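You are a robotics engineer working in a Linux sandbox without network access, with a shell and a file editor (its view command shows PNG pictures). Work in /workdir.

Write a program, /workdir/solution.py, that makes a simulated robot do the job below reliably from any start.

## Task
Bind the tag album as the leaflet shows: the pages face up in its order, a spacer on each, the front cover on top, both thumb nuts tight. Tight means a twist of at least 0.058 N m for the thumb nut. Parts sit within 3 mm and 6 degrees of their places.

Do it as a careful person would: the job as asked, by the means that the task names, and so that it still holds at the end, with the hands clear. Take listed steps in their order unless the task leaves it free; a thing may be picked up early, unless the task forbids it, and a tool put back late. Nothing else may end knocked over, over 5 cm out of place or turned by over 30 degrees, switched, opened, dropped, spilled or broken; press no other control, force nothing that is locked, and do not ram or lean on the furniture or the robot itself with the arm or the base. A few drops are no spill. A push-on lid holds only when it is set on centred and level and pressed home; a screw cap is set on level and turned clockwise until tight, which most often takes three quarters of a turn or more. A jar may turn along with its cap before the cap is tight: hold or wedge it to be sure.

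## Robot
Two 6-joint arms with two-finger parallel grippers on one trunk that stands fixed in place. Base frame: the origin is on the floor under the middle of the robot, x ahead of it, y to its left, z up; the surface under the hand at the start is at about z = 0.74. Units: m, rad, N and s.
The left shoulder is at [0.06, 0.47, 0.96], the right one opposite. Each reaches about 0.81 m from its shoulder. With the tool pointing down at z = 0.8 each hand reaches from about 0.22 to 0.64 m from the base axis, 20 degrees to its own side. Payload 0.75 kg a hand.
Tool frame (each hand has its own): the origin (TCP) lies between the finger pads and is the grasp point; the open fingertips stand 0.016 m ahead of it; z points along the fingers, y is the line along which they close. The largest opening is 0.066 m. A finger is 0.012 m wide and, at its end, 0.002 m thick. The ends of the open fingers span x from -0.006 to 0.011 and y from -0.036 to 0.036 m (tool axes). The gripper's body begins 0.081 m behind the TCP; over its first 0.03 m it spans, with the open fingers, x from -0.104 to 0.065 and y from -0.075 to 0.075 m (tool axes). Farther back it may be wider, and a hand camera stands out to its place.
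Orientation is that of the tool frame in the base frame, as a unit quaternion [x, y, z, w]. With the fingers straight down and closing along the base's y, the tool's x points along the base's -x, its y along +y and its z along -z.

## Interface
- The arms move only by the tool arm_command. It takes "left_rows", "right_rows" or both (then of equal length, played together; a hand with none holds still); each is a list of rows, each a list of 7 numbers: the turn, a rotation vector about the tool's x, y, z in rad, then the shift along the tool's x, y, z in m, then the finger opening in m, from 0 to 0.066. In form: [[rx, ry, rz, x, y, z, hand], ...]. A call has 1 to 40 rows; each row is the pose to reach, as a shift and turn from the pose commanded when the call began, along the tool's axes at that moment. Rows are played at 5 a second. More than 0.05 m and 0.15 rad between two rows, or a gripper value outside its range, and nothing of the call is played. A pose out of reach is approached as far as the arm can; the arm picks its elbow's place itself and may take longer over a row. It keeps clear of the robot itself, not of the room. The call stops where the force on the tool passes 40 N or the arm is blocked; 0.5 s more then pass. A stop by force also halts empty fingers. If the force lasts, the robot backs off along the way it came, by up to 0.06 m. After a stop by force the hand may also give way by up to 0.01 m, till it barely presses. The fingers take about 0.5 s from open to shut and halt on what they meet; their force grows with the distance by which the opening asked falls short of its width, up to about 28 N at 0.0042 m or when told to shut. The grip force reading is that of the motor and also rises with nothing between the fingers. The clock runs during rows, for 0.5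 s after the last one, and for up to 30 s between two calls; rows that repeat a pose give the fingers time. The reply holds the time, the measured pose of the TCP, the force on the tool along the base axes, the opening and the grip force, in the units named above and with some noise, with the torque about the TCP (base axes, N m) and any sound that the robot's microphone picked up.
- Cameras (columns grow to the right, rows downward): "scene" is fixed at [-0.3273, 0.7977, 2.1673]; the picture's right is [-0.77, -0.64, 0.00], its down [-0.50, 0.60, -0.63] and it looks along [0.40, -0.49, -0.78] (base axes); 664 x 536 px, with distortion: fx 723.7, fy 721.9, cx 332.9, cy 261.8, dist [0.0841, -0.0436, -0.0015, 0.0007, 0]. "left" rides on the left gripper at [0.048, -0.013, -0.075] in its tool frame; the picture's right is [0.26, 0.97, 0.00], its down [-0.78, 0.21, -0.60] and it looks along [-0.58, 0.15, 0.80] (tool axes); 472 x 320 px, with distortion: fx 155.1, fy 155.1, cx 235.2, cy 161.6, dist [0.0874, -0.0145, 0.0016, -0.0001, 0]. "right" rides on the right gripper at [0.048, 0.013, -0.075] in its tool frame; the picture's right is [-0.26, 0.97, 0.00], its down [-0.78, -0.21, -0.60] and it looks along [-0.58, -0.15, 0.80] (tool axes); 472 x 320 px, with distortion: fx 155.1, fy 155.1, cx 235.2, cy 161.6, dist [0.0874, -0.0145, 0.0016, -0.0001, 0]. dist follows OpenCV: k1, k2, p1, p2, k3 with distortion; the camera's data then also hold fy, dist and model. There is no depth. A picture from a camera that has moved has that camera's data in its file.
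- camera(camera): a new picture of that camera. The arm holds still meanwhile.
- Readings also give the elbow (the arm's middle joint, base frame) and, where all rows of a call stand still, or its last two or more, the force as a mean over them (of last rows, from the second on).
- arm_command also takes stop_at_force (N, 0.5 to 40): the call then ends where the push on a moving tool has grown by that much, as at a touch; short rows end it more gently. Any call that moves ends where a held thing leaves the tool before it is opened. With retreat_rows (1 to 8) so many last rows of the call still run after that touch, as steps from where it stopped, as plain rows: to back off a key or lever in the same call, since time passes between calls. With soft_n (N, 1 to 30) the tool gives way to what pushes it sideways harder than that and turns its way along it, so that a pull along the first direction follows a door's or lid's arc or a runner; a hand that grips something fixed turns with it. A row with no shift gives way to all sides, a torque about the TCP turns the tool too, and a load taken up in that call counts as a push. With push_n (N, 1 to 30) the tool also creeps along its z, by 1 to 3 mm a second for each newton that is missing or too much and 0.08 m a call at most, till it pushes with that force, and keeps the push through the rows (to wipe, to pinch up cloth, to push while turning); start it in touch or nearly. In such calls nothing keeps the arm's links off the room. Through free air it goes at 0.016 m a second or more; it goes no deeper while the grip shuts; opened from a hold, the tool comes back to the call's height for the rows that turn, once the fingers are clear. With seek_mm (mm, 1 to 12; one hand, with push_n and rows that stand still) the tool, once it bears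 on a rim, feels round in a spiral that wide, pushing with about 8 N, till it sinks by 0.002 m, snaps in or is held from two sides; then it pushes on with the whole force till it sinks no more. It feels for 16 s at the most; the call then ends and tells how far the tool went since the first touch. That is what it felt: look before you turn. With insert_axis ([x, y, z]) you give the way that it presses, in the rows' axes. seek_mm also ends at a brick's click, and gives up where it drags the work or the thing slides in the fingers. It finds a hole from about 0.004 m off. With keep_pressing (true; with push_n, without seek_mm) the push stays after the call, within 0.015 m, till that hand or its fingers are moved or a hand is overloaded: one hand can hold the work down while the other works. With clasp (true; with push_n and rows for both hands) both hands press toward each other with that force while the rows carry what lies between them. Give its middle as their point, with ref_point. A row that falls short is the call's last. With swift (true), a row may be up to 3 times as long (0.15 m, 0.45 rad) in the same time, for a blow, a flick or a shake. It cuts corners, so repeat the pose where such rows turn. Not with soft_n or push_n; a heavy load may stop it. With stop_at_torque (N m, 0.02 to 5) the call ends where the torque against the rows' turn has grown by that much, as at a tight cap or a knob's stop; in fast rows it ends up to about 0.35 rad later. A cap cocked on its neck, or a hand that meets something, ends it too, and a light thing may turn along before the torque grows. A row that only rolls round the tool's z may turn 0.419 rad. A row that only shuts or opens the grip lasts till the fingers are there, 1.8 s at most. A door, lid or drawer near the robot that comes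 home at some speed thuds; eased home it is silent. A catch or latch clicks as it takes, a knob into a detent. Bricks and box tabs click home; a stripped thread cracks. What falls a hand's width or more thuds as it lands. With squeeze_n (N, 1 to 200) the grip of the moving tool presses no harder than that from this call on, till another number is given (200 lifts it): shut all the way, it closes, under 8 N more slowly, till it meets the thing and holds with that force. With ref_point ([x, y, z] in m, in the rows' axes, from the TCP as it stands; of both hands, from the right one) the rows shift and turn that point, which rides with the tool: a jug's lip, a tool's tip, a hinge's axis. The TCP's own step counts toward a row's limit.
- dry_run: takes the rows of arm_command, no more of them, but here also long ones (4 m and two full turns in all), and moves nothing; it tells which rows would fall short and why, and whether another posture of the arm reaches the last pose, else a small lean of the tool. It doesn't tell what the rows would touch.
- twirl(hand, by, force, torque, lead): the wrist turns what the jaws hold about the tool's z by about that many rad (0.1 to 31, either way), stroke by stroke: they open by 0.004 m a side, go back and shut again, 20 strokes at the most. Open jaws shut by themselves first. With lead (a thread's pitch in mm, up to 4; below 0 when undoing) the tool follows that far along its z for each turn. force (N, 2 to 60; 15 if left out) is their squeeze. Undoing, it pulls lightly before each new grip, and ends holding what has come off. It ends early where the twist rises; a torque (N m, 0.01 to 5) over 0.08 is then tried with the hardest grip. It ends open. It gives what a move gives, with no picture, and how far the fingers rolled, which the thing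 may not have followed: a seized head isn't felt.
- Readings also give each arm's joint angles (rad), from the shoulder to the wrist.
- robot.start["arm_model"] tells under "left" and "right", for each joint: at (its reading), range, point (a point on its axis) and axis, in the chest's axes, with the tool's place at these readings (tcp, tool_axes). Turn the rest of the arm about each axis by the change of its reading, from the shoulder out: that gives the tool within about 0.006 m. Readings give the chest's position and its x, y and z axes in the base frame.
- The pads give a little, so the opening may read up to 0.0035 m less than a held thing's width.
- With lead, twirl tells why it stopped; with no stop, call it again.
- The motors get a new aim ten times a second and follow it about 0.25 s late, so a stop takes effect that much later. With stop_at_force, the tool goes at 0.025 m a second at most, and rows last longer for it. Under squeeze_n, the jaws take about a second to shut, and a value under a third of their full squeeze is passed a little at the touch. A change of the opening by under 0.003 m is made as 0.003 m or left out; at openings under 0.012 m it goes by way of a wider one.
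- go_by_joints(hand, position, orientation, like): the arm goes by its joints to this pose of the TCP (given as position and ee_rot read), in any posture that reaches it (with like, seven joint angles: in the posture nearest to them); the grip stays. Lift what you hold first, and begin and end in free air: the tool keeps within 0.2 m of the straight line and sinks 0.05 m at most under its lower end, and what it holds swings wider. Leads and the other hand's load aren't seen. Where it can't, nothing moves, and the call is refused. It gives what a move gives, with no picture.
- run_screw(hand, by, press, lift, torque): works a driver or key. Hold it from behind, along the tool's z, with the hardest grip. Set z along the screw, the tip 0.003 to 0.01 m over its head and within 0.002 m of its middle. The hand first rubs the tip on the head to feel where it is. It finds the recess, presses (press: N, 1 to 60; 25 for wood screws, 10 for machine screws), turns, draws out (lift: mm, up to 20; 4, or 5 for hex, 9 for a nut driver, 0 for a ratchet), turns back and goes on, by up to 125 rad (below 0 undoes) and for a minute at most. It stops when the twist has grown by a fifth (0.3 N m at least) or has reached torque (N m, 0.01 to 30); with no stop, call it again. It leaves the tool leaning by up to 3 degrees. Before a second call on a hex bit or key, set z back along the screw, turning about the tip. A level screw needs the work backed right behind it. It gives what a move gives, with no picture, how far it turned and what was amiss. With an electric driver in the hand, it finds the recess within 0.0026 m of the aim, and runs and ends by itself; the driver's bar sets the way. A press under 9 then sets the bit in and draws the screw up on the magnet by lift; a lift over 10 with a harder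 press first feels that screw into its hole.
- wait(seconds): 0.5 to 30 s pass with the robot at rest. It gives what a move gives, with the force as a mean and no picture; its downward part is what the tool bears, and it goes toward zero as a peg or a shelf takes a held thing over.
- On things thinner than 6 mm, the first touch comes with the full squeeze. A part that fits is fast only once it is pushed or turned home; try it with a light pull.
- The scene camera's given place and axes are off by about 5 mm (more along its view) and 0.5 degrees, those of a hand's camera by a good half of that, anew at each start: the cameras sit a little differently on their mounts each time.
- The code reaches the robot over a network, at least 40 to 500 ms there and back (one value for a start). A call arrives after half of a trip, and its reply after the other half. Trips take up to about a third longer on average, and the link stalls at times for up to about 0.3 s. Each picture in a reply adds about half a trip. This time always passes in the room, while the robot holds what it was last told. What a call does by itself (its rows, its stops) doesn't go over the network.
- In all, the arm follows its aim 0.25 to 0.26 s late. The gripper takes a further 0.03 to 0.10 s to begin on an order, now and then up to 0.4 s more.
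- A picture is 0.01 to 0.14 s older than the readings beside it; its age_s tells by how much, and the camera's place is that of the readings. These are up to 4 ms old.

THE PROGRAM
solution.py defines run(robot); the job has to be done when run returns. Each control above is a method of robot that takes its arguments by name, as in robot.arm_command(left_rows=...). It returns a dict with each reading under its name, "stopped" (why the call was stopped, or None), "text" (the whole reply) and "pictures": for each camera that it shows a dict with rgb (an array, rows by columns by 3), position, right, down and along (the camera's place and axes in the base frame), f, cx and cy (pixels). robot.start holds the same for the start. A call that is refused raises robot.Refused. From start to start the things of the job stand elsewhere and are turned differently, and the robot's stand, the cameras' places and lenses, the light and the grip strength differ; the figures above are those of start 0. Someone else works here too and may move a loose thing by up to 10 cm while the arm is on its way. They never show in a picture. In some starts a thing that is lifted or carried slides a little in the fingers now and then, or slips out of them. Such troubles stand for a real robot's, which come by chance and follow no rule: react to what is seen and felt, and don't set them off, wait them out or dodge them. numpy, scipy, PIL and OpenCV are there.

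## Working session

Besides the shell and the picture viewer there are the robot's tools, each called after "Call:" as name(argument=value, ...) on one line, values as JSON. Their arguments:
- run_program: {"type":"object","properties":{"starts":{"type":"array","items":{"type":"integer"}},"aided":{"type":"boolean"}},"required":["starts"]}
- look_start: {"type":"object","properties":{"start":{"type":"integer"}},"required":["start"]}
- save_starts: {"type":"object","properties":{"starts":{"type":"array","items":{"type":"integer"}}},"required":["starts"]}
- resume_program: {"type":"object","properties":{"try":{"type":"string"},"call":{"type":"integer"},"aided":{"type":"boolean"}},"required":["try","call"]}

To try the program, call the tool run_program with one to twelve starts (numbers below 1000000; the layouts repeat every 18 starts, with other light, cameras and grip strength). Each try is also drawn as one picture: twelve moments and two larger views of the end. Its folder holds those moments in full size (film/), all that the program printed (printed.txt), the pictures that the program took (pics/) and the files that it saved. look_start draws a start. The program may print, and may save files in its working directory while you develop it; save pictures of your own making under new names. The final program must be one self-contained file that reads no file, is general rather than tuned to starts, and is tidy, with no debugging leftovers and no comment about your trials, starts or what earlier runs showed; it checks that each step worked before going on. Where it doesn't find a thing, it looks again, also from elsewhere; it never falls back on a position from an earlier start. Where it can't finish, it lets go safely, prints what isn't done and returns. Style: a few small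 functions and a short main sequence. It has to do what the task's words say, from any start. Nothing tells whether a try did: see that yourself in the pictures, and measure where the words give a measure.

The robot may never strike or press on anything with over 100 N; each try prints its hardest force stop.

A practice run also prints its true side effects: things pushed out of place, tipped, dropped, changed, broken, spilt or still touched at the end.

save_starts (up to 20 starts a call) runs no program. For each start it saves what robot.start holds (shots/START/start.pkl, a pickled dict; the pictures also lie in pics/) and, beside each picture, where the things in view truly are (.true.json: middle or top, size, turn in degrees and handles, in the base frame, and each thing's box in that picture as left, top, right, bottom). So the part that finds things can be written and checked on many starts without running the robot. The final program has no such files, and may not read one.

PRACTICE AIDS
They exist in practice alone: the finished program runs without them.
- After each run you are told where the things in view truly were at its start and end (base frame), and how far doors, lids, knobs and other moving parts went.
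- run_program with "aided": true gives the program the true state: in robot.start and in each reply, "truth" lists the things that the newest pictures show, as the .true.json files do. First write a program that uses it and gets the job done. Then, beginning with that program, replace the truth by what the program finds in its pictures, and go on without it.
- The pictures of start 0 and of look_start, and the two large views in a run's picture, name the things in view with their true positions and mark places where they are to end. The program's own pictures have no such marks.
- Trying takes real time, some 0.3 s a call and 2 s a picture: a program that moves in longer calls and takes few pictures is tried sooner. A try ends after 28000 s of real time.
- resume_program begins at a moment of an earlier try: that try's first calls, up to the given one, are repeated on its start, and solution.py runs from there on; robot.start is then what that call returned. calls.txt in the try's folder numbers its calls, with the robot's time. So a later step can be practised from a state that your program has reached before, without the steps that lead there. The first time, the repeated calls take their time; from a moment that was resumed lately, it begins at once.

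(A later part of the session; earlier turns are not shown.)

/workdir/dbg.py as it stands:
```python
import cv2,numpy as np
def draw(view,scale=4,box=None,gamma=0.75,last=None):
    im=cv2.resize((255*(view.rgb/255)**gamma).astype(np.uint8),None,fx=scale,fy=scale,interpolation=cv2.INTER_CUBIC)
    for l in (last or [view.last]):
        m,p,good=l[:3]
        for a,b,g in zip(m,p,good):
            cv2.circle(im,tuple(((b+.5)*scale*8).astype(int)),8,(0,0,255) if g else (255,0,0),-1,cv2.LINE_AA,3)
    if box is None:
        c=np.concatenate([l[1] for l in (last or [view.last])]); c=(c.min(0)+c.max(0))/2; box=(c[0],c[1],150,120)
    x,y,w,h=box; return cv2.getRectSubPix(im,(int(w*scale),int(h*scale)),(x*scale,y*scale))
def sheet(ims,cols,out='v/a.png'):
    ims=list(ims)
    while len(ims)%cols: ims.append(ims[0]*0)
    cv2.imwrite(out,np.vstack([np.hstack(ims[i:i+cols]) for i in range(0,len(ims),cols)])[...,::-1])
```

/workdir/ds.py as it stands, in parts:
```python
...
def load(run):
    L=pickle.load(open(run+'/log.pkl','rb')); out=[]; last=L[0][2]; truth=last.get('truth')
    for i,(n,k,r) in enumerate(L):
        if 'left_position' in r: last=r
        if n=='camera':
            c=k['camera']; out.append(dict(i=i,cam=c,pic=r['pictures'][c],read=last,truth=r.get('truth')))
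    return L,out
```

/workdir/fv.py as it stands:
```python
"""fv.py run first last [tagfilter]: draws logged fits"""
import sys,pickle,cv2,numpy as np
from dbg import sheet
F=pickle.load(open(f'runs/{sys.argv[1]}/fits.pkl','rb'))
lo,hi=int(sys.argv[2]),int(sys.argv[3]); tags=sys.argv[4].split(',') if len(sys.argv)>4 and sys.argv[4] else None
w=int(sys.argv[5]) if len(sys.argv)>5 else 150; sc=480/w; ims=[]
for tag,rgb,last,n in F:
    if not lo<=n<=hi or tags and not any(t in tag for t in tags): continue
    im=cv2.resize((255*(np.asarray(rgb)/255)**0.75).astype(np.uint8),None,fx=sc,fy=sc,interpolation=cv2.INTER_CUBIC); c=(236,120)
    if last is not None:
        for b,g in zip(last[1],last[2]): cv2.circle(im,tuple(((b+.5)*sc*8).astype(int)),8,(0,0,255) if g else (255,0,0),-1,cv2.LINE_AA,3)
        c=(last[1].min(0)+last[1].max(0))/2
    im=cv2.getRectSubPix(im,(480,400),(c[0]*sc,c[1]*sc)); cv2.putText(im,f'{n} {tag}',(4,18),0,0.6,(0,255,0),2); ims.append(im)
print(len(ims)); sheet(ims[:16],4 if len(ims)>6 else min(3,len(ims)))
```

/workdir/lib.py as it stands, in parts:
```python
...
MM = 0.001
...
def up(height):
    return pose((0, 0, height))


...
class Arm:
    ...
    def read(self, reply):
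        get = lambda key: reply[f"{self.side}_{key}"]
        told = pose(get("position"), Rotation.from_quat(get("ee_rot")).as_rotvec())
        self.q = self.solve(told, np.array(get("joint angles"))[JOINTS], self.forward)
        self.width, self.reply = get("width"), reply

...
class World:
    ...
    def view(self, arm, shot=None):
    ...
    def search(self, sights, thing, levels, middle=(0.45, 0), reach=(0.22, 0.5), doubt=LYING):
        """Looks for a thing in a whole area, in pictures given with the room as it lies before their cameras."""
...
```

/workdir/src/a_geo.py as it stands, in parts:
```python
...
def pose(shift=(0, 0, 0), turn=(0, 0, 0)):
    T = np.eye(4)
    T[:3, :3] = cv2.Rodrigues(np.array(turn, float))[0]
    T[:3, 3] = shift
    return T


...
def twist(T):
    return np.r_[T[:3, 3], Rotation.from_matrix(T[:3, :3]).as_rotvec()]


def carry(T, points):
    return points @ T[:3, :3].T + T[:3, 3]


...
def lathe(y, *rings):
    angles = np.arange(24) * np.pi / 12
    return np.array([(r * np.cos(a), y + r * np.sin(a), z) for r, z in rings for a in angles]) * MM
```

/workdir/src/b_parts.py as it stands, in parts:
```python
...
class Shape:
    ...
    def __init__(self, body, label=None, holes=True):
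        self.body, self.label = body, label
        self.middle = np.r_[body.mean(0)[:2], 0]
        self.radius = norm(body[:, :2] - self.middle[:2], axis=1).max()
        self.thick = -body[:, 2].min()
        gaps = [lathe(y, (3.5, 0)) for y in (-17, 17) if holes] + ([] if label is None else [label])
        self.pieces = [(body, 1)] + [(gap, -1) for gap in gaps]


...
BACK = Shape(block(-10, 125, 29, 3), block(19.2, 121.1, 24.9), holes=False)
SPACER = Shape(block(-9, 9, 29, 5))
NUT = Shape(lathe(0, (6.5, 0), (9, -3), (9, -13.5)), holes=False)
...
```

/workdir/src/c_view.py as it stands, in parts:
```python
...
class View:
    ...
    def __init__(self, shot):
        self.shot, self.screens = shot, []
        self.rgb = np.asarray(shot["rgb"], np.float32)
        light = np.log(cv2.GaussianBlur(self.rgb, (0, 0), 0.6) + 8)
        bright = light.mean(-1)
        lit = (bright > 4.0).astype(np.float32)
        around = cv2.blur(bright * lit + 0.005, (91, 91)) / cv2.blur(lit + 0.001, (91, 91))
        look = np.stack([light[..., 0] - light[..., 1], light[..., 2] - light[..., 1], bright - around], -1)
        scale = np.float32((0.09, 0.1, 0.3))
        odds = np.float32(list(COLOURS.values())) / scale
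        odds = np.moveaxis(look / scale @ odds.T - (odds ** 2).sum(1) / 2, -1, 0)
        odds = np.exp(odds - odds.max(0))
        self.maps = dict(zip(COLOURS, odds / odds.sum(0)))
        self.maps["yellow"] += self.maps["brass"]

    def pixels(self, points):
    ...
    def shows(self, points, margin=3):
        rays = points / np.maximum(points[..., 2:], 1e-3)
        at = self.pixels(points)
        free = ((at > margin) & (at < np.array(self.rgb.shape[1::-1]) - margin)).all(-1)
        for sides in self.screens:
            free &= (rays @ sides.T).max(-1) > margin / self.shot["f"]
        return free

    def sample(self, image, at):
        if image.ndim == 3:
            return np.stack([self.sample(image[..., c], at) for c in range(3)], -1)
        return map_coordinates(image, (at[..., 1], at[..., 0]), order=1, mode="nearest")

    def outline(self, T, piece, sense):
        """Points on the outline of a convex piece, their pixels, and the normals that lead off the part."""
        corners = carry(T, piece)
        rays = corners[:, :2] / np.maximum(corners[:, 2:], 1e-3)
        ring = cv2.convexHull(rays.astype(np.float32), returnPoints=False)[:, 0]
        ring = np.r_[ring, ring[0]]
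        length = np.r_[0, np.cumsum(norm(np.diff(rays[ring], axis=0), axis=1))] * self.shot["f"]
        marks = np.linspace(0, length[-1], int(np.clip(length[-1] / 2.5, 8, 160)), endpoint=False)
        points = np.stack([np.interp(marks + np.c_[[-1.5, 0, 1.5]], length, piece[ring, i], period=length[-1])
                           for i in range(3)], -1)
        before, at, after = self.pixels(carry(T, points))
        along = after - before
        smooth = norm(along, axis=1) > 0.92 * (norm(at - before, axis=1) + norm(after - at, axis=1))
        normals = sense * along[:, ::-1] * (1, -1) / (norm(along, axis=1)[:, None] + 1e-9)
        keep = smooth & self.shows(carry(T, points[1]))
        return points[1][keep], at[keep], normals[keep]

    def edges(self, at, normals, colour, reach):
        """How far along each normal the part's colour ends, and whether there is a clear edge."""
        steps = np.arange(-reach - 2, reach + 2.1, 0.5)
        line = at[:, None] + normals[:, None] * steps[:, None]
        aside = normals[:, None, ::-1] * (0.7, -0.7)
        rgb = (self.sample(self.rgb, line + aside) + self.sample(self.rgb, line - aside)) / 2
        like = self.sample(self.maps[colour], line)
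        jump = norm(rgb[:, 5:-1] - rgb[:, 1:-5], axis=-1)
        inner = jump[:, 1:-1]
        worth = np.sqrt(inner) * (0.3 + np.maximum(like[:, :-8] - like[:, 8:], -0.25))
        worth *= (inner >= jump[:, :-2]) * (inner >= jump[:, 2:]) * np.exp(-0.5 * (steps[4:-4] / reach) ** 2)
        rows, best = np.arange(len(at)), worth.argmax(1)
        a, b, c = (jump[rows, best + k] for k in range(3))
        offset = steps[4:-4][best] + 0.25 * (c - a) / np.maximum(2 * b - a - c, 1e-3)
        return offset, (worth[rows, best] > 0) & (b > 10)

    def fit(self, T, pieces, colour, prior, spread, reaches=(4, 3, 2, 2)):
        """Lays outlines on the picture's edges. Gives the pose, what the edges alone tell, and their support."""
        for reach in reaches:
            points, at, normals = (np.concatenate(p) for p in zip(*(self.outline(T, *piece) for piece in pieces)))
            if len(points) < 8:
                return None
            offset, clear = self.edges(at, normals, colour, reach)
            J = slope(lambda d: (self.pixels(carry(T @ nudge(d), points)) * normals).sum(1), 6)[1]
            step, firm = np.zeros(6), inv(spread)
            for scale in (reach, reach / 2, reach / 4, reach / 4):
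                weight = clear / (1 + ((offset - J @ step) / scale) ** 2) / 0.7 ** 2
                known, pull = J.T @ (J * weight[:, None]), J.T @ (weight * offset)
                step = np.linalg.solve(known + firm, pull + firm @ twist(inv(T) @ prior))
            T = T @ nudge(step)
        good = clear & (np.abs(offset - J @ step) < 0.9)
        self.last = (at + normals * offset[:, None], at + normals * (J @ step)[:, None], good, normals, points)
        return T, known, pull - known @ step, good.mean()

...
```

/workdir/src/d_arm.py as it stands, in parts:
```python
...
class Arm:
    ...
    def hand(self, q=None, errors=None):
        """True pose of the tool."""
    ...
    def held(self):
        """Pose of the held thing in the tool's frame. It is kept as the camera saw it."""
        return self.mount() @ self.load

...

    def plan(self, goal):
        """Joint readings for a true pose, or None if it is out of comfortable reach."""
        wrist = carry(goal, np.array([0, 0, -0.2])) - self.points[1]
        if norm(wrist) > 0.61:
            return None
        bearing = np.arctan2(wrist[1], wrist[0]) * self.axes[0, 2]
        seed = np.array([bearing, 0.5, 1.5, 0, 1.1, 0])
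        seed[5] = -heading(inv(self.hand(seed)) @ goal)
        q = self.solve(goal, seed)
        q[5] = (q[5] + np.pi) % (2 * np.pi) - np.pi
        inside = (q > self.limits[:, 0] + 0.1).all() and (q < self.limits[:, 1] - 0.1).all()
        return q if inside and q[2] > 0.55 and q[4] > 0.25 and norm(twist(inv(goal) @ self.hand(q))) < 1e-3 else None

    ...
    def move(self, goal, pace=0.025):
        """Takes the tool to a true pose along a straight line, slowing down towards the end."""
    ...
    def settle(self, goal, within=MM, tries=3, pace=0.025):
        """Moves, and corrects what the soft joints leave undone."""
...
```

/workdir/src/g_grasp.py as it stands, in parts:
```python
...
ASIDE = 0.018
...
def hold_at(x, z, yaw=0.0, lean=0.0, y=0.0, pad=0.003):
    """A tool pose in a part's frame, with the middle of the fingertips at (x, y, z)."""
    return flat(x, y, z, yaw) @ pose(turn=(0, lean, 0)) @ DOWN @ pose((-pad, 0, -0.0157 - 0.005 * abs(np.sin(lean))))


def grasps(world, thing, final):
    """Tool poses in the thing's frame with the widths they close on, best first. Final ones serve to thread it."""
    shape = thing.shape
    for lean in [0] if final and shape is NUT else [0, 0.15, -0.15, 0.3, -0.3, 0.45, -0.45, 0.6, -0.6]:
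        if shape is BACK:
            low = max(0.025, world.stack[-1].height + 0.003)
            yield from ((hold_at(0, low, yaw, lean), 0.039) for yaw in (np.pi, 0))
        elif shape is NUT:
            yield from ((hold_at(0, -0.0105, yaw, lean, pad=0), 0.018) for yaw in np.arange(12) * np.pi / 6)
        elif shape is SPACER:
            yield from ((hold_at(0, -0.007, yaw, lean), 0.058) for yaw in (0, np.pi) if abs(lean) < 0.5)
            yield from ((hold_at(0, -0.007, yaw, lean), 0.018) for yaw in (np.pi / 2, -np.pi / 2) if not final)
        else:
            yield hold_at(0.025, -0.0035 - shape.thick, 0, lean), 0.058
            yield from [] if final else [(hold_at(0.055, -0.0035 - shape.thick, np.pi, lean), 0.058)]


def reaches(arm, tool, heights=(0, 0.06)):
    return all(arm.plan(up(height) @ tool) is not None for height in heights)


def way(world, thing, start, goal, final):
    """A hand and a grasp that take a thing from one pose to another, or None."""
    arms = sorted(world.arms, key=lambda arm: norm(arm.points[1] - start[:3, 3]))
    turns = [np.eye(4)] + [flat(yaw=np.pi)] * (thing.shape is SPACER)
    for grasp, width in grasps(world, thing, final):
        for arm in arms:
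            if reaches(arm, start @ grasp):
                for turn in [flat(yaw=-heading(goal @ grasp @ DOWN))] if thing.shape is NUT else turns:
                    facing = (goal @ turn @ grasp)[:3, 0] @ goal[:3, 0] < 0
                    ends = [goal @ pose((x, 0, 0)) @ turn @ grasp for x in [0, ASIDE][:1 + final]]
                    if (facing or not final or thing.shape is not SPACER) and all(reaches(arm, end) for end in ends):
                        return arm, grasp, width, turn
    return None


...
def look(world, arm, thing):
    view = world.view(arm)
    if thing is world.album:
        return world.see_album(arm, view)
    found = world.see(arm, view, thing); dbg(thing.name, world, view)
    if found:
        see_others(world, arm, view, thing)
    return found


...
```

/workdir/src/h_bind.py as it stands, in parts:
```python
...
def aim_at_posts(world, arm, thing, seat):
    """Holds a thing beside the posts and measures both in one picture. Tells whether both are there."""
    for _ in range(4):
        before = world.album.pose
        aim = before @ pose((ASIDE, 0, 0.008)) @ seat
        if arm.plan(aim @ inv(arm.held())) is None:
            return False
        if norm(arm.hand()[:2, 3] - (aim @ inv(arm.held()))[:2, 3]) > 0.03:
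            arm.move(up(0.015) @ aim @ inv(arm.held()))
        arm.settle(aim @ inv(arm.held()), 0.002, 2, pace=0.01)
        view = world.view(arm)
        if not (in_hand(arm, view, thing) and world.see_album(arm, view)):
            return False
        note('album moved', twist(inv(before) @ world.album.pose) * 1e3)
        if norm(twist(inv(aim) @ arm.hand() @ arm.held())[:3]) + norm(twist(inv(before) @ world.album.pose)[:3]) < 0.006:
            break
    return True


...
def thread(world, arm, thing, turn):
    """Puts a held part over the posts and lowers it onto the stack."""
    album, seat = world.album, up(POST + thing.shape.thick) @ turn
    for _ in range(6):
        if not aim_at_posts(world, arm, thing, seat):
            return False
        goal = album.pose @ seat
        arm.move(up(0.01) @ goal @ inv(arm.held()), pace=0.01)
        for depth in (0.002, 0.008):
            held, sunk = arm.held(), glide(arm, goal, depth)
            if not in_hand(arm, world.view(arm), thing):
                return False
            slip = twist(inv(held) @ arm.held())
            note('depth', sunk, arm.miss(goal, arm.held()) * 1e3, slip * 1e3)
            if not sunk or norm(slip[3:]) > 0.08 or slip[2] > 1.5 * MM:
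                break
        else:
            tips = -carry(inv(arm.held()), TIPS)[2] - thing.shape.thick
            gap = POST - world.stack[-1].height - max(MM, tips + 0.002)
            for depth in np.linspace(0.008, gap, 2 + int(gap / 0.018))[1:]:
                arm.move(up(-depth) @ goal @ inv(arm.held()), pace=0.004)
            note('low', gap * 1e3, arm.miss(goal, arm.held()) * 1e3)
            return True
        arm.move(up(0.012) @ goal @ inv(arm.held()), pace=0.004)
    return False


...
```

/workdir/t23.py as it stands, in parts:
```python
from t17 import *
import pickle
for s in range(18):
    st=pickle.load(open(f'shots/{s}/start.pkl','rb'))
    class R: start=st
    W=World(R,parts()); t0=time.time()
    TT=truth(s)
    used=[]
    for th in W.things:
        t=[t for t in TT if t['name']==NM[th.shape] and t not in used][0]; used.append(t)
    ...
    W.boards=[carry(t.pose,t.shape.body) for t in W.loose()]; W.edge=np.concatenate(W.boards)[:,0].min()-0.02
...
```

```bash
cd /workdir && cat > tv.sh <<'E'
#!/bin/sh
# tv.sh RUN FROM TO [all]: compact trace
python3 - "$@" <<'P'
import sys,re
run,lo,hi=sys.argv[1],int(sys.argv[2]),int(sys.argv[3]); al=len(sys.argv)>4
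L=open(f'/workdir/runs/{run}/trace.txt').read().split('\n')
if lo<0: lo+=len(L)
g=''
for i,l in enumerate(L,1):
    if not lo<=i<=hi: continue
    l=re.sub(r'(\d\.\d)\d+(?=[,\]])',r'\1',l.replace(', ',',')) if 'TRUTH' not in l and 'site' not in l and 'plan' not in l else l.replace(', ',',')
    if 'glide' in l: g+=' '+l[10:].rsplit(',',1)[0]; continue
    if g: print('   g',g); g=''
    if l.startswith('  see') and not al: continue
    print(i,l[:190])
P
E
chmod +x tv.sh; grep -n "SNAP\|^depth\|^low" runs/020_start3/trace.txt | cut -c1-100 | sed 's/, /,/g'; ./tv.sh 020_start3 -75 999 all
```

```text
1:SNAP survey log 28 clock 64.5
18:SNAP laid log 50 clock None
41:depth True [0.2,0.0,-3.7,-5.6] [0.0,0.0,-0.0,-3.9,1.4,-0.4]
46:depth True [0.8,0.4,-10.0,1.4] [-0.04,0.01,0.03,-0.95,0.52,-0.48]
47:low 44.79 [0.5,-2.0,-44.2,-1.3]
50:SNAP 0 log 85 clock None
75:depth True [-1.07,-1.08,-1.75,0.38] [-0.6,0.2,1.1,0.6,28.9,1.5]
81:depth False [0.66,-2.08,-0.89,-2.38] [-0.6,-0.5,1.1,1.6,33.0,0.2]
100:depth True [1.57,-1.43,-1.93,-2.13] [-0.4,-0.4,0.6,3.5,18.3,0.4]
106:depth False [0.6,-1.1,-1.9,5.9] [-0.07,-0.2,0.13,2.66,2.6,1.12]
118:depth True [1.51,-0.8,-1.08,-0.69] [-0.7,-0.6,1.2,1.5,35.8,-0.5]
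124:depth False [1.2,-0.95,-1.51,0.26] [0.1,0.2,0.1,4.1,-13.5,-0.6]
136:depth True [1.8,-2.7,-1.2,-3.3] [-0.7,-0.4,1.2,-1.0,37.5,-3.3]
142:depth False [0.8,-1.1,-1.0,3.3] [-0.1,0.0,0.2,0.2,4.2,1.1]
163:depth True [0.5,-2.2,-1.9,-7.3] [-1.1,-0.3,2.2,-3.4,74.6,-2.8]
175:depth True [-0.08,0.93,-2.43,1.16] [-0.6,-0.1,1.3,-1.2,53.0,-0.4]
181:depth True [0.2,1.8,-9.5,-1.2] [0.5,-0.1,-1.1,-2.0,-56.9,-3.0]
182:low 44.78 [0.5,0.4,-43.6,1.7]
185:SNAP 1 log 205 clock None
207:depth True [0.54,1.04,-0.56,-0.63] [0.1,0.0,1.4,0.9,50.0,-0.9]
213:depth True [-0.0,0.9,-1.7,-6.8] [1.6,0.1,8.5,0.5,310.0,-2.6]
227:depth True [-0.7,-1.1,-4.3,-3.3] [-0.01,0.01,-0.04,-1.06,0.02,0.09]
232:depth True [0.6,-0.2,-10.4,-4.8] [0.02,0.03,-0.09,-1.27,-0.35,-1.08]
233:low 37.3 [-1.1,-0.2,-38.2,4.7]
236:SNAP 2 log 258 clock None
258:depth True [-1.5,0.52,-2.33,3.1] [-0.8,0.6,1.5,7.4,47.4,3.9]
265:depth True [0.1,0.5,-11.3,0.3] [-0.5,0.2,0.9,4.0,31.2,2.5]
266:low 35.04 [0.3,-2.1,-32.5,1.0]
269:SNAP 3 log 293 clock None
291:depth True [2.0,0.9,-4.4,7.1] [-0.2,0.1,0.3,-10.8,1.8,-1.0]
297:depth True [0.1,-1.2,-9.9,4.3] [0.0,-0.1,-0.2,10.2,-3.8,1.0]
298:low 30.12 [-0.3,1.8,-33.7,-2.1]
301:SNAP 4 log 330 clock None
322:depth True [1.05,-2.23,-0.8,3.11] [-1.3,-0.9,2.8,0.5,93.1,0.2]
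334:depth True [0.99,-1.34,-1.25,0.87] [-0.5,-0.2,0.8,1.6,21.7,-0.4]
340:depth False [0.8,-1.2,-1.1,3.4] [-0.2,-0.1,0.4,1.8,11.6,-0.2]
352:depth True [-0.2,-2.1,-3.0,-5.6] [-1.0,-0.0,1.6,-3.0,46.8,-3.0]
368:depth True [-0.26,-0.1,-2.32,1.32] [-0.5,-0.4,0.8,2.8,20.7,1.0]
375:depth True [-0.5,-1.0,-10.3,-4.2] [-1.7,-0.2,3.0,-1.0,90.2,1.0]
388:depth True [0.1,-2.3,-1.5,-9.6] [-0.6,-0.1,1.0,0.6,-18.1,-7.2]
394:depth False [-0.2,-1.0,-1.7,-4.1] [-0.1,-0.0,0.3,3.9,-10.1,-1.8]
408:depth False [-0.13,-1.03,-1.77,1.25] [0.2,0.3,-0.4,3.8,-26.4,0.7]
334 depth True [0.9,-1.3,-1.2,0.8] [-0.5,-0.2,0.8,1.6,21.7,-0.4]
   g  0.9,-1.3,-1.2 0.8,-1.0,-1.2 0.8,-1.1,-1.3 0.7,-1.0,-1.5
339 in hand spacer 0.92 [-0.2,-0.1,0.4,1.8,11.6,-0.2]
340 depth False [0.8,-1.2,-1.1,3.4] [-0.2,-0.1,0.4,1.8,11.6,-0.2]
341 in hand spacer 0.91 [0.4,0.2,-0.6,-0.1,-11.2,1.2]
342   see top [0.8,0.6] 0.93 [0.5,0.2,0.6,-4.6,7.9,3.8]
343   see posts [0.8,0.6] 0.79 [-0.0,-0.0,-0.2,-0.4,0.0,0.2]
344 album moved [0.2,0.1,0.0,-0.0,0.0,1.1]
   g  -2.4,2.0,4.6 -0.3,-0.7,1.9 0.4,-0.7,1.8 2.2,-2.3,1.6 -0.6,2.6,-0.5 -0.1,-1.1,-4.6
351 in hand spacer 0.88 [-1.0,-0.0,1.6,-3.0,46.8,-3.0]
352 depth True [-0.2,-2.1,-3.0,-5.6] [-1.0,-0.0,1.6,-3.0,46.8,-3.0]
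353 in hand spacer 0.93 [1.3,0.3,-2.0,-0.1,-61.5,0.8]
354   see top [0.8,0.6] 0.93 [-1.2,-0.2,0.6,-4.9,7.9,-4.7]
355   see posts [0.8,0.6] 0.56 [-0.5,-0.2,-0.3,-0.1,-0.7,-3.6]
356 album moved [-1.4,-0.3,0.0,-0.1,0.0,-5.4]
357 in hand spacer 0.91 [0.1,0.1,-0.3,0.2,-18.7,-0.9]
358   see top [0.8,0.6] 0.91 [0.1,0.6,0.2,-1.3,7.2,0.4]
359   see posts [0.8,0.6] 0.67 [-0.3,0.0,-0.4,0.3,-0.7,-6.5]
360 album moved [-0.2,0.4,-0.0,0.0,-0.0,-6.4]
   g  1.2,0.5,8.8 -0.3,-1.9,7.1 1.2,-0.9,6.4 0.6,-0.7,5.6 -0.2,0.6,-0.7 -0.6,0.4,-3.0
367 in hand spacer 0.91 [-0.5,-0.4,0.8,2.8,20.7,1.0]
368 depth True [-0.2,-0.1,-2.3,1.3] [-0.5,-0.4,0.8,2.8,20.7,1.0]
   g  -0.2,-0.1,-2.3 0.0,-0.5,-2.6 1.0,-2.5,-3.7 -1.1,-0.3,-7.8 -0.6,0.8,-13.4
374 in hand spacer 0.8 [-1.7,-0.2,3.0,-1.0,90.2,1.0]
375 depth True [-0.5,-1.0,-10.3,-4.2] [-1.7,-0.2,3.0,-1.0,90.2,1.0]
376 in hand spacer 0.91 [2.3,0.6,-3.1,-0.1,-76.7,-0.6]
377   see top [0.8,0.5] 0.93 [0.3,1.8,0.7,-6.4,7.7,-24.7]
378   see posts [0.8,0.5] 0.76 [0.0,-0.2,-0.3,-0.5,0.0,6.5]
379 album moved [0.3,1.4,0.0,-0.1,0.0,-10.2]
   g  0.2,0.3,8.9 0.2,-0.8,7.6 0.3,-2.1,4.7 -0.8,0.1,4.2 0.1,0.6,0.8 -0.5,0.4,-1.6 0.0,-1.6,-2.4
387 in hand spacer 0.92 [-0.6,-0.1,1.0,0.6,-18.1,-7.2]
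388 depth True [0.1,-2.3,-1.5,-9.6] [-0.6,-0.1,1.0,0.6,-18.1,-7.2]
   g  0.1,-2.3,-1.5 -0.0,-2.0,-1.9 -0.1,-1.2,-1.9 -0.2,-0.9,-2.0
393 in hand spacer 0.94 [-0.1,-0.0,0.3,3.9,-10.1,-1.8]
394 depth False [-0.2,-1.0,-1.7,-4.1] [-0.1,-0.0,0.3,3.9,-10.1,-1.8]
395 in hand spacer 0.91 [-0.2,-0.6,0.4,4.2,10.9,2.1]
396   see top [0.8,0.6] 0.91 [2.0,0.2,0.1,-0.6,7.2,-10.6]
397   see posts [0.8,0.6] 0.81 [0.1,-0.0,-0.1,-0.1,-0.1,0.7]
398 album moved [1.9,0.1,-0.0,-0.0,0.0,-4.0]
   g  -1.4,1.1,7.2 0.9,-2.5,6.3 0.1,-0.5,4.6 -0.1,0.3,2.1 -0.3,0.7,-0.4 1.0,-2.0,-0.9 -0.1,-0.7,-1.1 0.2,-1.2,-1.3
407 in hand spacer 0.91 [0.2,0.3,-0.4,3.8,-26.4,0.7]
408 depth False [-0.1,-1.0,-1.7,1.2] [0.2,0.3,-0.4,3.8,-26.4,0.7]
409 
```

```bash
cd /workdir && sed -i 's/sheet(ims\[:16\],4 if len(ims)>6 else min(3,len(ims)))/ims=ims[:int(sys.argv[6]) if len(sys.argv)>6 else 8]; sheet(ims,4 if len(ims)>6 else min(3,len(ims)))/' fv.py && python3 fv.py 020_start3 340 378 posts,held 110
```

```text
11
```

View /workdir/v/a.png

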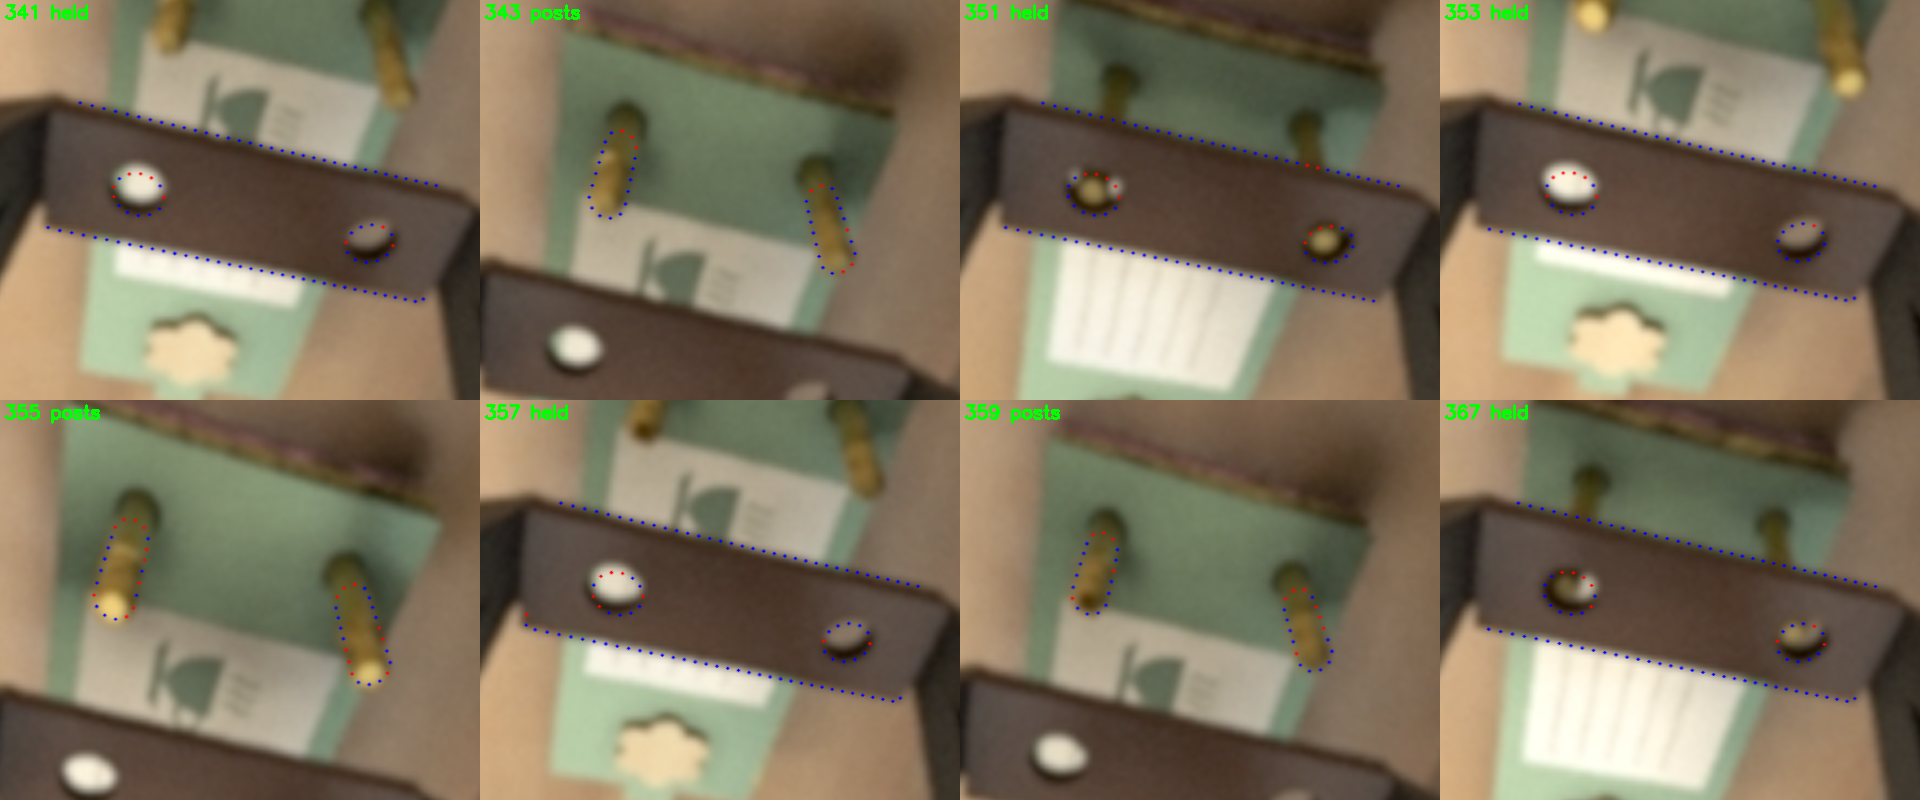

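```bash
cd /workdir && cat > t32.py <<'E'
import pickle,sys,numpy as np,cv2
from scipy.ndimage import map_coordinates
np.set_printoptions(precision=2,suppress=True,linewidth=200)
for run in sys.argv[1:]:
    F=pickle.load(open(f'runs/{run}/fits.pkl','rb')); P=[]
    for tag,rgb,last,n in F:
        if last is None or tag!='held' : continue
        im=np.asarray(rgb,float).mean(-1); s=np.arange(-5,5.1,0.25)
        for p,g,nr in zip(last[0],last[2],last[3]):
            if not g: continue
            L=p+nr*s[:,None]; v=map_coordinates(im,(L[:,1],L[:,0]),order=1,mode='nearest')
            if v[0]>v[-1]: v=v[::-1]
            if v[-1]>2.3*v[0] and abs(v[4]-v[0])<4 and abs(v[-1]-v[-5])<5:
                k=np.interp((v[0]+v[-1])/2,np.maximum.accumulate(v),s)
                P.append(np.interp(np.arange(-4,4.1,0.5)+k,s,v))
    P=np.array(P); m=P.mean(0); print(run,len(P),m[0],m[-1])
    for gam in (1,2.2):
        u=m**gam; u=(u-u[0])/(u[-1]-u[0]); x=np.arange(-4,4.1,0.5)
        q=np.interp([.05,.15,.5,.85,.95],u,x); print(' gamma',gam,q,'skew',(q[0]+q[4])/2-q[2],(q[1]+q[3])/2-q[2])
E
python3 t32.py 020_start3 019_start6
```

```text
020_start3 2093 40.61874161747892 151.14784048770252
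 gamma 1 [-1.59 -1.06 -0.    1.17  1.84] skew 0.1311167542891964 0.05635480830732048
 gamma 2.2 [-1.23 -0.61  0.43  1.48  2.06] skew -0.014604103819101266 -0.00022721347579579554
019_start6 572 38.89975027417704 126.68111414817292
 gamma 1 [-1.23 -0.83 -0.01  0.85  1.36] skew 0.07302243340716719 0.014771267172862368
 gamma 2.2 [-0.96 -0.49  0.28  1.05  1.49] skew -0.014762159949286424 0.004269590070417828
```

```bash
cd /workdir && python3 - <<'E'
p='src/c_view.py'; s=open(p).read()
s=s.replace('''        self.rgb = np.asarray(shot["rgb"], np.float32)
        light = np.log(cv2.GaussianBlur(self.rgb, (0, 0), 0.6) + 8)
''','''        rgb = np.asarray(shot["rgb"], np.float32)
        self.light = (rgb / 255) ** 2.2
        light = np.log(cv2.GaussianBlur(rgb, (0, 0), 0.6) + 8)
''')
s=s.replace("np.array(self.rgb.shape[1::-1])","np.array(self.light.shape[1::-1])")
old=s[s.index("        rgb = (self.sample(self.rgb, line + aside)"):s.index("    def fit(")]
new='''        light = (self.sample(self.light, line + aside) + self.sample(self.light, line - aside)) / 2
        like = self.sample(self.maps[colour], line)
        jump = norm(light[:, 5:-1] - light[:, 1:-5], axis=-1)
        inner = jump[:, 1:-1]
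        contrast = inner / np.sqrt((light[:, 6:-2] + light[:, 2:-6]).mean(-1) + 1e-3)
        worth = np.sqrt(contrast) * (0.3 + np.maximum(like[:, :-8] - like[:, 8:], -0.25))
        worth *= (inner >= jump[:, :-2]) * (inner >= jump[:, 2:]) * np.exp(-0.5 * (steps[4:-4] / reach) ** 2)
        rows, best = np.arange(len(at)), worth.argmax(1)
        a, b, c = (jump[rows, best + k] for k in range(3))
        offset = steps[4:-4][best] + 0.25 * (c - a) / np.maximum(2 * b - a - c, 1e-6)
        return offset, (worth[rows, best] > 0) & (contrast[rows, best] > 0.055)

'''
s=s.replace(old,new)
old=s[s.index("        keep = smooth & self.shows"):s.index("    def edges(")]
new='''        points = points[1]
        if sense < 0:  # what shows through a hole is bounded by the rims opposite to its outer outline
            points[:, 2] = piece[:, 2].min() - points[:, 2]
        keep = smooth & self.shows(carry(T, points))
        return points[keep], self.pixels(carry(T, points[keep])), normals[keep]

'''
s=s.replace(old,new)
s=s.replace("good, normals, points)","good, normals, points, T, pieces, colour, list(self.screens), {k: v for k, v in self.shot.items() if k != 'rgb'})")
open(p,'w').write(s)
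p='src/b_parts.py'; s=open(p).read()
s=s.replace("lathe(y, (3.5, 0)) for y","lathe(y, (3.5, 0), (3.5, -self.thick / MM)) for y")
open(p,'w').write(s)

p='src/d_arm.py'; s=open(p).read()
s=s.replace('''    def plan(self, goal):
        """Joint readings for a true pose, or None if it is out of comfortable reach."""''','''    def plan(self, goal, spare=0.0):
        """Joint readings for a true pose, or None if it is out of reach or leaves less to spare at the limits."""''')
s=s.replace("inside = (q > self.limits[:, 0] + 0.1).all() and (q < self.limits[:, 1] - 0.1).all()","inside = (np.minimum(q - self.limits[:, 0], self.limits[:, 1] - q) > 0.04 + 0.4 * spare).all()")
s=s.replace("q[2] > 0.55 and q[4] > 0.25 and","q[2] > 0.35 + spare and q[4] > 0.1 + spare and")
open(p,'w').write(s)

p='src/g_grasp.py'; s=open(p).read()
s=s.replace("arm.plan(up(height) @ tool) is not None for height in heights","arm.plan(up(height) @ tool, 0.2) is not None for height in heights")
old=s[s.index("    for lean in [0] if final"):s.index("def reaches")]
new='''    for lean in sorted(np.arange(-4, 5) * 0.15, key=lambda lean: abs(lean - 0.35 * (final and shape is SPACER))):
        if shape is BACK:
            low = max(0.025, world.stack[-1].height + 0.003)
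            yield from ((hold_at(0, low, yaw, lean), 0.039) for yaw in (np.pi, 0))
        elif shape is NUT and not (final and lean):
            yield from ((hold_at(0, -0.0105, yaw, lean, pad=0), 0.018) for yaw in np.arange(12) * np.pi / 6)
        elif shape is SPACER:
            yield from ((hold_at(0, -0.0062, yaw, lean), 0.058) for yaw in (0, np.pi) if -0.2 - 0.3 * (not final) < lean < 0.5)
            yield from ((hold_at(0, -0.0062, yaw, lean), 0.018) for yaw in (np.pi / 2, -np.pi / 2) if not final)
        elif shape is not NUT:
            yield hold_at(0.025, -0.0035 - shape.thick, 0, lean), 0.058
            yield from [] if final else [(hold_at(0.055, -0.0035 - shape.thick, np.pi, lean), 0.058)]


def aside(tool):
    """Shifts a tool pose far enough for its camera to see what lay under the held thing."""
    return pose(-ASIDE * np.r_[tool[:2, 0], 0] / norm(tool[:2, 0])) @ tool


'''
s=s.replace(old,new)
old=s[s.index("                    facing = "):s.index("                        return arm, grasp, width, turn")]
new='''                    end = goal @ turn @ grasp
                    if reaches(arm, end) and (not final or reaches(arm, aside(end))):
'''
s=s.replace(old,new)
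open(p,'w').write(s)

p='src/h_bind.py'; s=open(p).read()
old=s[s.index("        aim = before @ pose((ASIDE"):s.index("        view = world.view(arm)\n        if not (in_hand")]
new='''        aim = aside(before @ up(0.008) @ seat @ inv(arm.held()))
        if arm.plan(aim) is None:
            return False
        if norm(arm.hand()[:2, 3] - aim[:2, 3]) > 0.03:
            arm.move(up(0.015) @ aim)
        arm.settle(aim, 0.002, 2, pace=0.01)
'''
s=s.replace(old,new)
s=s.replace("norm(twist(inv(aim) @ arm.hand() @ arm.held())[:3])","norm(twist(inv(aim) @ arm.hand())[:3])")
s=s.replace("if not sunk or norm(slip[3:]) > 0.08 or slip[2] > 1.5 * MM:","if not sunk or norm(slip[3:]) > 0.12 or slip[2] > 0.003:")
open(p,'w').write(s)
E
sh mk.sh; python3 t23.py; cat > t33.py <<'E'
# summary of thread attempts
import sys,re
for run in sys.argv[1:]:
    out=''; 
    for l in open(f'runs/{run}/trace.txt'):
        if l.startswith('plan'): out+='\n'+' '.join(l.split()[1:3])[:12]+' '+re.search(r'\] (\S+)',l).group(1)[:1]+': '
        if l.startswith('depth'): 
            v=[float(x) for x in re.findall(r'-?\d+\.\d+',l)]; out+=('+' if 'True' in l else '-')+'%.0f'%v[2]+'(%.1f,%.0f) '%(v[6],v[8])
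        if l.startswith('low'): out+='OK '
        if l.startswith('find'): out+='F'+l.split()[-2][0]+' '
        if 'STOPPED' in l: out+='STOP '
    print(run,out)
E
```

```text
0 False 0.31 [34.  2.] -1.5 ['back cover lean 0.30', 'spacer lean 0.30', 'spacer lean 0.30', 'spacer lean 0.30', 'spacer lean 0.30', 'spacer lean 0.30', 'thumb nut STAGE'] 0.7
1 False 0.255 [30. -2.] 1.5 ['spacer lean 0.30', 'spacer lean 0.30', 'spacer lean 0.30', 'spacer lean 0.30', 'spacer lean 0.30', 'thumb nut STAGE'] 0.7
2 False 0.27 [30. -2.] 1.5 ['spacer lean 0.30', 'spacer lean 0.30', 'spacer lean 0.30', 'spacer lean 0.30', 'spacer lean 0.30'] 0.6
3 False 0.26 [30. -2.] 1.5 ['spacer lean 0.30', 'spacer lean 0.30', 'spacer lean 0.30', 'spacer lean 0.30', 'spacer lean 0.30'] 0.6
4 True 0.239 [30. -2.] 1.5 ['spacer lean 0.30', 'spacer lean 0.30', 'spacer lean 0.30', 'spacer lean 0.30', 'spacer lean 0.30'] 0.7
5 False 0.326 [36. -2.] 1.5 ['spacer lean 0.30', 'spacer lean 0.30', 'spacer STAGE', 'spacer lean 0.30', 'spacer lean 0.30', 'thumb nut STAGE'] 5.6
6 False 0.324 [36.  2.] -1.5 ['back cover lean 0.30', 'spacer lean 0.30', 'spacer lean 0.30', 'spacer STAGE', 'spacer lean 0.30', 'spacer lean 0.30'] 8.5
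7 False 0.273 [31. -2.] 1.5 ['spacer lean 0.30', 'spacer lean 0.30', 'spacer lean 0.30', 'spacer lean 0.30', 'spacer lean 0.30', 'thumb nut STAGE'] 0.7
8 False 0.326 [36.  2.] -1.5 ['back cover lean 0.15', 'spacer lean 0.30', 'spacer lean 0.30', 'spacer lean 0.30', 'spacer lean 0.30', 'spacer lean 0.30', 'thumb nut STAGE'] 5.6
9 False 0.244 [30.  2.] -1.5 ['back cover lean 0.15', 'spacer lean 0.30', 'spacer lean 0.30', 'spacer lean 0.30', 'spacer lean 0.30', 'spacer lean 0.30'] 1.5
10 False 0.326 [36. -2.] 1.5 ['back cover STAGE', 'spacer lean 0.30', 'spacer lean 0.30', 'spacer lean 0.30', 'spacer lean 0.30', 'spacer lean 0.30', 'thumb nut STAGE', 'thumb nut STAGE'] 5.8
11 False 0.231 [30. -2.] 1.5 ['spacer lean 0.30', 'spacer lean 0.30', 'spacer lean 0.30', 'spacer lean 0.30', 'spacer lean 0.30'] 0.7
12 False 0.281 [32. -2.] 1.5 ['spacer lean 0.30', 'spacer lean 0.30', 'spacer lean 0.30', 'spacer lean 0.30', 'spacer lean 0.30', 'thumb nut STAGE'] 0.7
13 False 0.274 [31. -2.] 1.5 ['back cover STAGE', 'spacer lean 0.30', 'spacer lean 0.30', 'spacer lean 0.30', 'spacer lean 0.30', 'spacer lean 0.30'] 0.8
14 False 0.277 [31. -2.] 1.5 ['spacer lean 0.30', 'spacer lean 0.30', 'spacer lean 0.30', 'spacer lean 0.30', 'spacer lean 0.30', 'thumb nut STAGE'] 0.7
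15 False 0.326 [36. -2.] 1.5 ['spacer lean 0.30', 'spacer lean 0.30', 'spacer STAGE', 'spacer lean 0.30', 'spacer lean 0.30', 'thumb nut STAGE'] 5.9
16 False 0.322 [36. -2.] 1.5 ['back cover lean 0.30', 'spacer lean 0.30', 'spacer lean 0.30', 'spacer lean 0.30', 'spacer lean 0.30', 'spacer lean 0.30', 'thumb nut STAGE', 'thumb nut STAGE'] 5.6
17 False 0.254 [30. -2.] 1.5 ['spacer lean 0.30', 'spacer lean 0.30', 'spacer lean 0.30', 'spacer lean 0.30', 'spacer lean 0.30'] 0.7
```

Call:
run_program(starts=[3,6], aided=true)

```text
start 3: the program ran to its end; ended at 776 s after 408 calls; force stops 0; side effects: none; picture: runs/021_start3/film.png
truly, at the start (base frame, m): back cover middle [0.43, 0.043, 0.767], turned -86.0 degrees; album page middle [0.511, 0.348, 0.76], turned -87.0 degrees; spine spacer middle [0.319, 0.207, 0.758], turned -87.0 degrees; album page middle [0.325, -0.28, 0.76], turned -90.0 degrees; spine spacer middle [0.419, 0.212, 0.758], turned -87.0 degrees; album page middle [0.312, 0.337, 0.76], turned -87.0 degrees; spine spacer middle [0.519, 0.218, 0.758], turned -87.0 degrees; album page middle [0.425, -0.28, 0.76], turned -90.0 degrees; spine spacer middle [0.325, -0.15, 0.758], turned -90.0 degrees; album page middle [0.412, 0.342, 0.76], turned -87.0 degrees; spine spacer middle [0.425, -0.15, 0.758], turned -90.0 degrees; front cover middle [0.525, -0.28, 0.757], turned -90.0 degrees; thumb nut middle [0.5, -0.155, 0.755], turned 90.0 degrees; thumb nut middle [0.551, -0.17, 0.755], turned -83.0 degrees; page board middle [0.414, 0.307, 0.748], turned -87.0 degrees; cover board middle [0.425, -0.245, 0.748], turned -90.0 degrees
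truly, at the end (base frame, m): back cover middle [0.304, 0.029, 0.767], turned 86.0 degrees; album page middle [0.305, 0.029, 0.747], turned 86.0 degrees; album page middle [0.304, 0.03, 0.754], turned 87.0 degrees; album page middle [0.304, 0.029, 0.761], turned 85.0 degrees; spine spacer middle [0.302, -0.029, 0.784], turned -94.0 degrees; album page middle [0.304, 0.029, 0.768], turned 86.0 degrees; spine spacer middle [0.325, -0.15, 0.758], turned -90.0 degrees; album page middle [0.412, 0.342, 0.76], turned -87.0 degrees; front cover middle [0.525, -0.28, 0.757], turned -90.0 degrees; thumb nut middle [0.5, -0.155, 0.755], turned 90.0 degrees; thumb nut middle [0.551, -0.17, 0.755], turned -83.0 degrees; cover board middle [0.425, -0.245, 0.748], turned -90.0 degrees; page board middle [0.414, 0.307, 0.748], turned -87.0 degrees; leaflet middle [0.705, 0.021, 0.873], turned -85.0 degrees
Traceback (most recent call last):
  File "solution.py", line 12, in run
    add_layer(W,t); snap(W,i); tr(robot)
    ~~~~~~~~~^^^^^
  File "/workdir/lib.py", line 976, in add_layer
    raise Trouble("not seated")
lib.Trouble: not seated

start 6: the program ran to its end; ended at 967 s after 500 calls; force stops 0; side effects: none; picture: runs/021_start6/film.png
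truly, at the start (base frame, m): back cover middle [0.512, -0.055, 0.767], turned -58.0 degrees; album page middle [0.6, 0.259, 0.76], turned -86.0 degrees; spine spacer middle [0.409, 0.116, 0.758], turned -86.0 degrees; album page middle [0.375, -0.377, 0.76], turned -89.0 degrees; spine spacer middle [0.509, 0.123, 0.758], turned -86.0 degrees; album page middle [0.4, 0.245, 0.76], turned -86.0 degrees; spine spacer middle [0.608, 0.129, 0.758], turned -86.0 degrees; album page middle [0.475, -0.376, 0.76], turned -89.0 degrees; spine spacer middle [0.373, -0.247, 0.758], turned -89.0 degrees; album page middle [0.5, 0.252, 0.76], turned -86.0 degrees; spine spacer middle [0.473, -0.246, 0.758], turned -89.0 degrees; front cover middle [0.575, -0.375, 0.757], turned -89.0 degrees; thumb nut middle [0.548, -0.251, 0.755], turned 91.0 degrees; thumb nut middle [0.607, -0.27, 0.755], turned -147.0 degrees; cover board middle [0.474, -0.341, 0.748], turned -89.0 degrees; page board middle [0.502, 0.217, 0.748], turned -86.0 degrees
truly, at the end (base frame, m): back cover middle [0.375, -0.04, 0.767], turned -84.0 degrees; album page middle [0.376, -0.04, 0.746], turned -84.0 degrees; spine spacer middle [0.37, 0.017, 0.748], turned -84.0 degrees; album page middle [0.375, -0.04, 0.754], turned -84.0 degrees; spine spacer middle [0.369, 0.015, 0.77], turned -84.0 degrees; album page middle [0.377, -0.041, 0.761], turned -83.0 degrees; spine spacer middle [0.37, 0.016, 0.777], turned 96.0 degrees; album page middle [0.376, -0.041, 0.768], turned -84.0 degrees; spine spacer middle [0.369, 0.017, 0.762], turned 96.0 degrees; album page middle [0.375, -0.04, 0.775], turned -84.0 degrees; spine spacer middle [0.369, 0.016, 0.755], turned 97.0 degrees; front cover middle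 [0.375, -0.042, 0.781], turned -84.0 degrees; page board middle [0.502, 0.217, 0.748], turned -86.0 degrees; cover board middle [0.474, -0.341, 0.748], turned -89.0 degrees; tea towel middle [0.676, 0.467, 0.761], its own corners [[0.557, 0.538, 0.747], [0.557, 0.382, 0.759], [0.793, 0.396, 0.747], [0.793, 0.537, 0.747]], 32% lying open; linen tray middle [0.675, 0.465, 0.76], turned -90.0 degrees
```

```bash
cd /workdir && python3 t33.py 021_start3 021_start6; ./tv.sh 021_start3 -30 999 all; grep -n SNAP runs/021_start6/trace.txt | tail -2; N=$(wc -l < runs/021_start3/trace.txt); python3 fv.py 021_start3 $((N-26)) 999 posts,held,top 130
```

```text
021_start3 
back cover F: 
pink page F: +-2(0.2,4) +-12(-0.2,-4) OK 
spacer left F: +-2(1.3,-163) +-4(1.7,-89) +-10(-1.5,36) OK 
yellow page F: +-3(0.1,1) +-10(-0.1,-2) OK 
spacer left F: +-2(1.6,-148) +-5(-0.3,-94) +-11(-0.4,111) OK 
green page F: +-7(0.3,4) +-10(-0.1,-1) OK 
spacer right F: +-4(1.2,-134) +-2(1.9,-214) +-3(-0.5,-124) +-5(-1.1,-70) +-9(0.1,17) OK 
blue page F: +-4(0.0,1) +-8(-0.1,-1) OK 
spacer left F: +-3(0.3,-55) +-6(2.4,-93) OK 
021_start6 
back cover F: 
pink page F: +-4(0.1,1) +-8(0.0,1) OK 
spacer left F: +-4(0.7,-68) +-7(1.4,-83) OK 
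yellow page F: +-3(0.4,7) +-10(-0.2,-2) OK 
spacer right F: +-2(0.7,-74) +-11(0.5,-48) OK 
green page F: +-3(-0.0,1) +-9(-0.0,-0) OK 
spacer right F: +-4(0.9,14) +-9(0.8,-40) OK 
blue page F: +-4(-0.1,-1) +-11(-0.1,-0) OK 
spacer left F: +-2(0.1,18) +-10(0.1,-19) OK 
purple page F: +-5(0.1,-2) +-10(0.0,0) OK 
spacer left [: 
spacer left F: +-1(1.9,237) +-3(2.1,43) +-8(1.7,-1) OK 
front cover F: +-4(-0.2,2) +-8(0.0,1) OK 
320 width 57.4
321 in hand spacer 0.99 [1.2,-0.0,-0.4,4.9,47.5,-0.3]
322 in hand spacer 0.92 [0.1,-0.1,0.3,2.5,47.8,-0.4]
323   see top [0.7,0.7] 0.95 [0.4,-0.1,-1.2,-3.9,-1.7,-2.6]
324   see posts [0.7,0.7] 0.39 [-0.0,-0.2,-0.2,1.0,0.2,-7.7]
325 album moved [0.1,-0.0,-0.0,-0.0,-0.0,-0.7]
   g  0.4,1.7,9.0 -0.3,-0.8,6.9 2.0,-1.6,4.5 -0.6,-0.4,3.4 0.9,-0.6,1.0 0.2,1.2,6.3 1.0,0.8,1.4 -0.0,-0.7,1.5 0.2,-1.4,0.2 -0.8,0.3,2.0 1.0,-0.4,0.9 0.5,-0.6,4.7 0.1,-0.4,4.3 0.0,-0.2,1.4 -0.5,1.5,-3.5
341 in hand spacer 0.9 [-0.3,0.4,0.3,2.4,-54.7,0.0]
342 depth True [-1.0,1.3,-3.4,6.3] [-0.3,0.4,0.3,2.4,-54.7,0.0]
   g  -1.0,1.3,-3.4 -1.8,0.4,-6.2 -0.0,0.6,-8.5
346 in hand spacer 0.82 [-0.9,0.3,2.4,13.9,-92.6,4.0]
347 depth True [-0.5,-0.4,-6.2,7.4] [-0.9,0.3,2.4,13.9,-92.6,4.0]
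348 low 22.06 [1.8,-5.6,-9.7,0.4]
349   see top [1.0,0.4] 0.42 [-5.4,-4.5,1.3,-0.3,-2.8,-3.6]
350 
378:SNAP 9 log 465 clock None
412:SNAP 10 log 500 clock None
5
```

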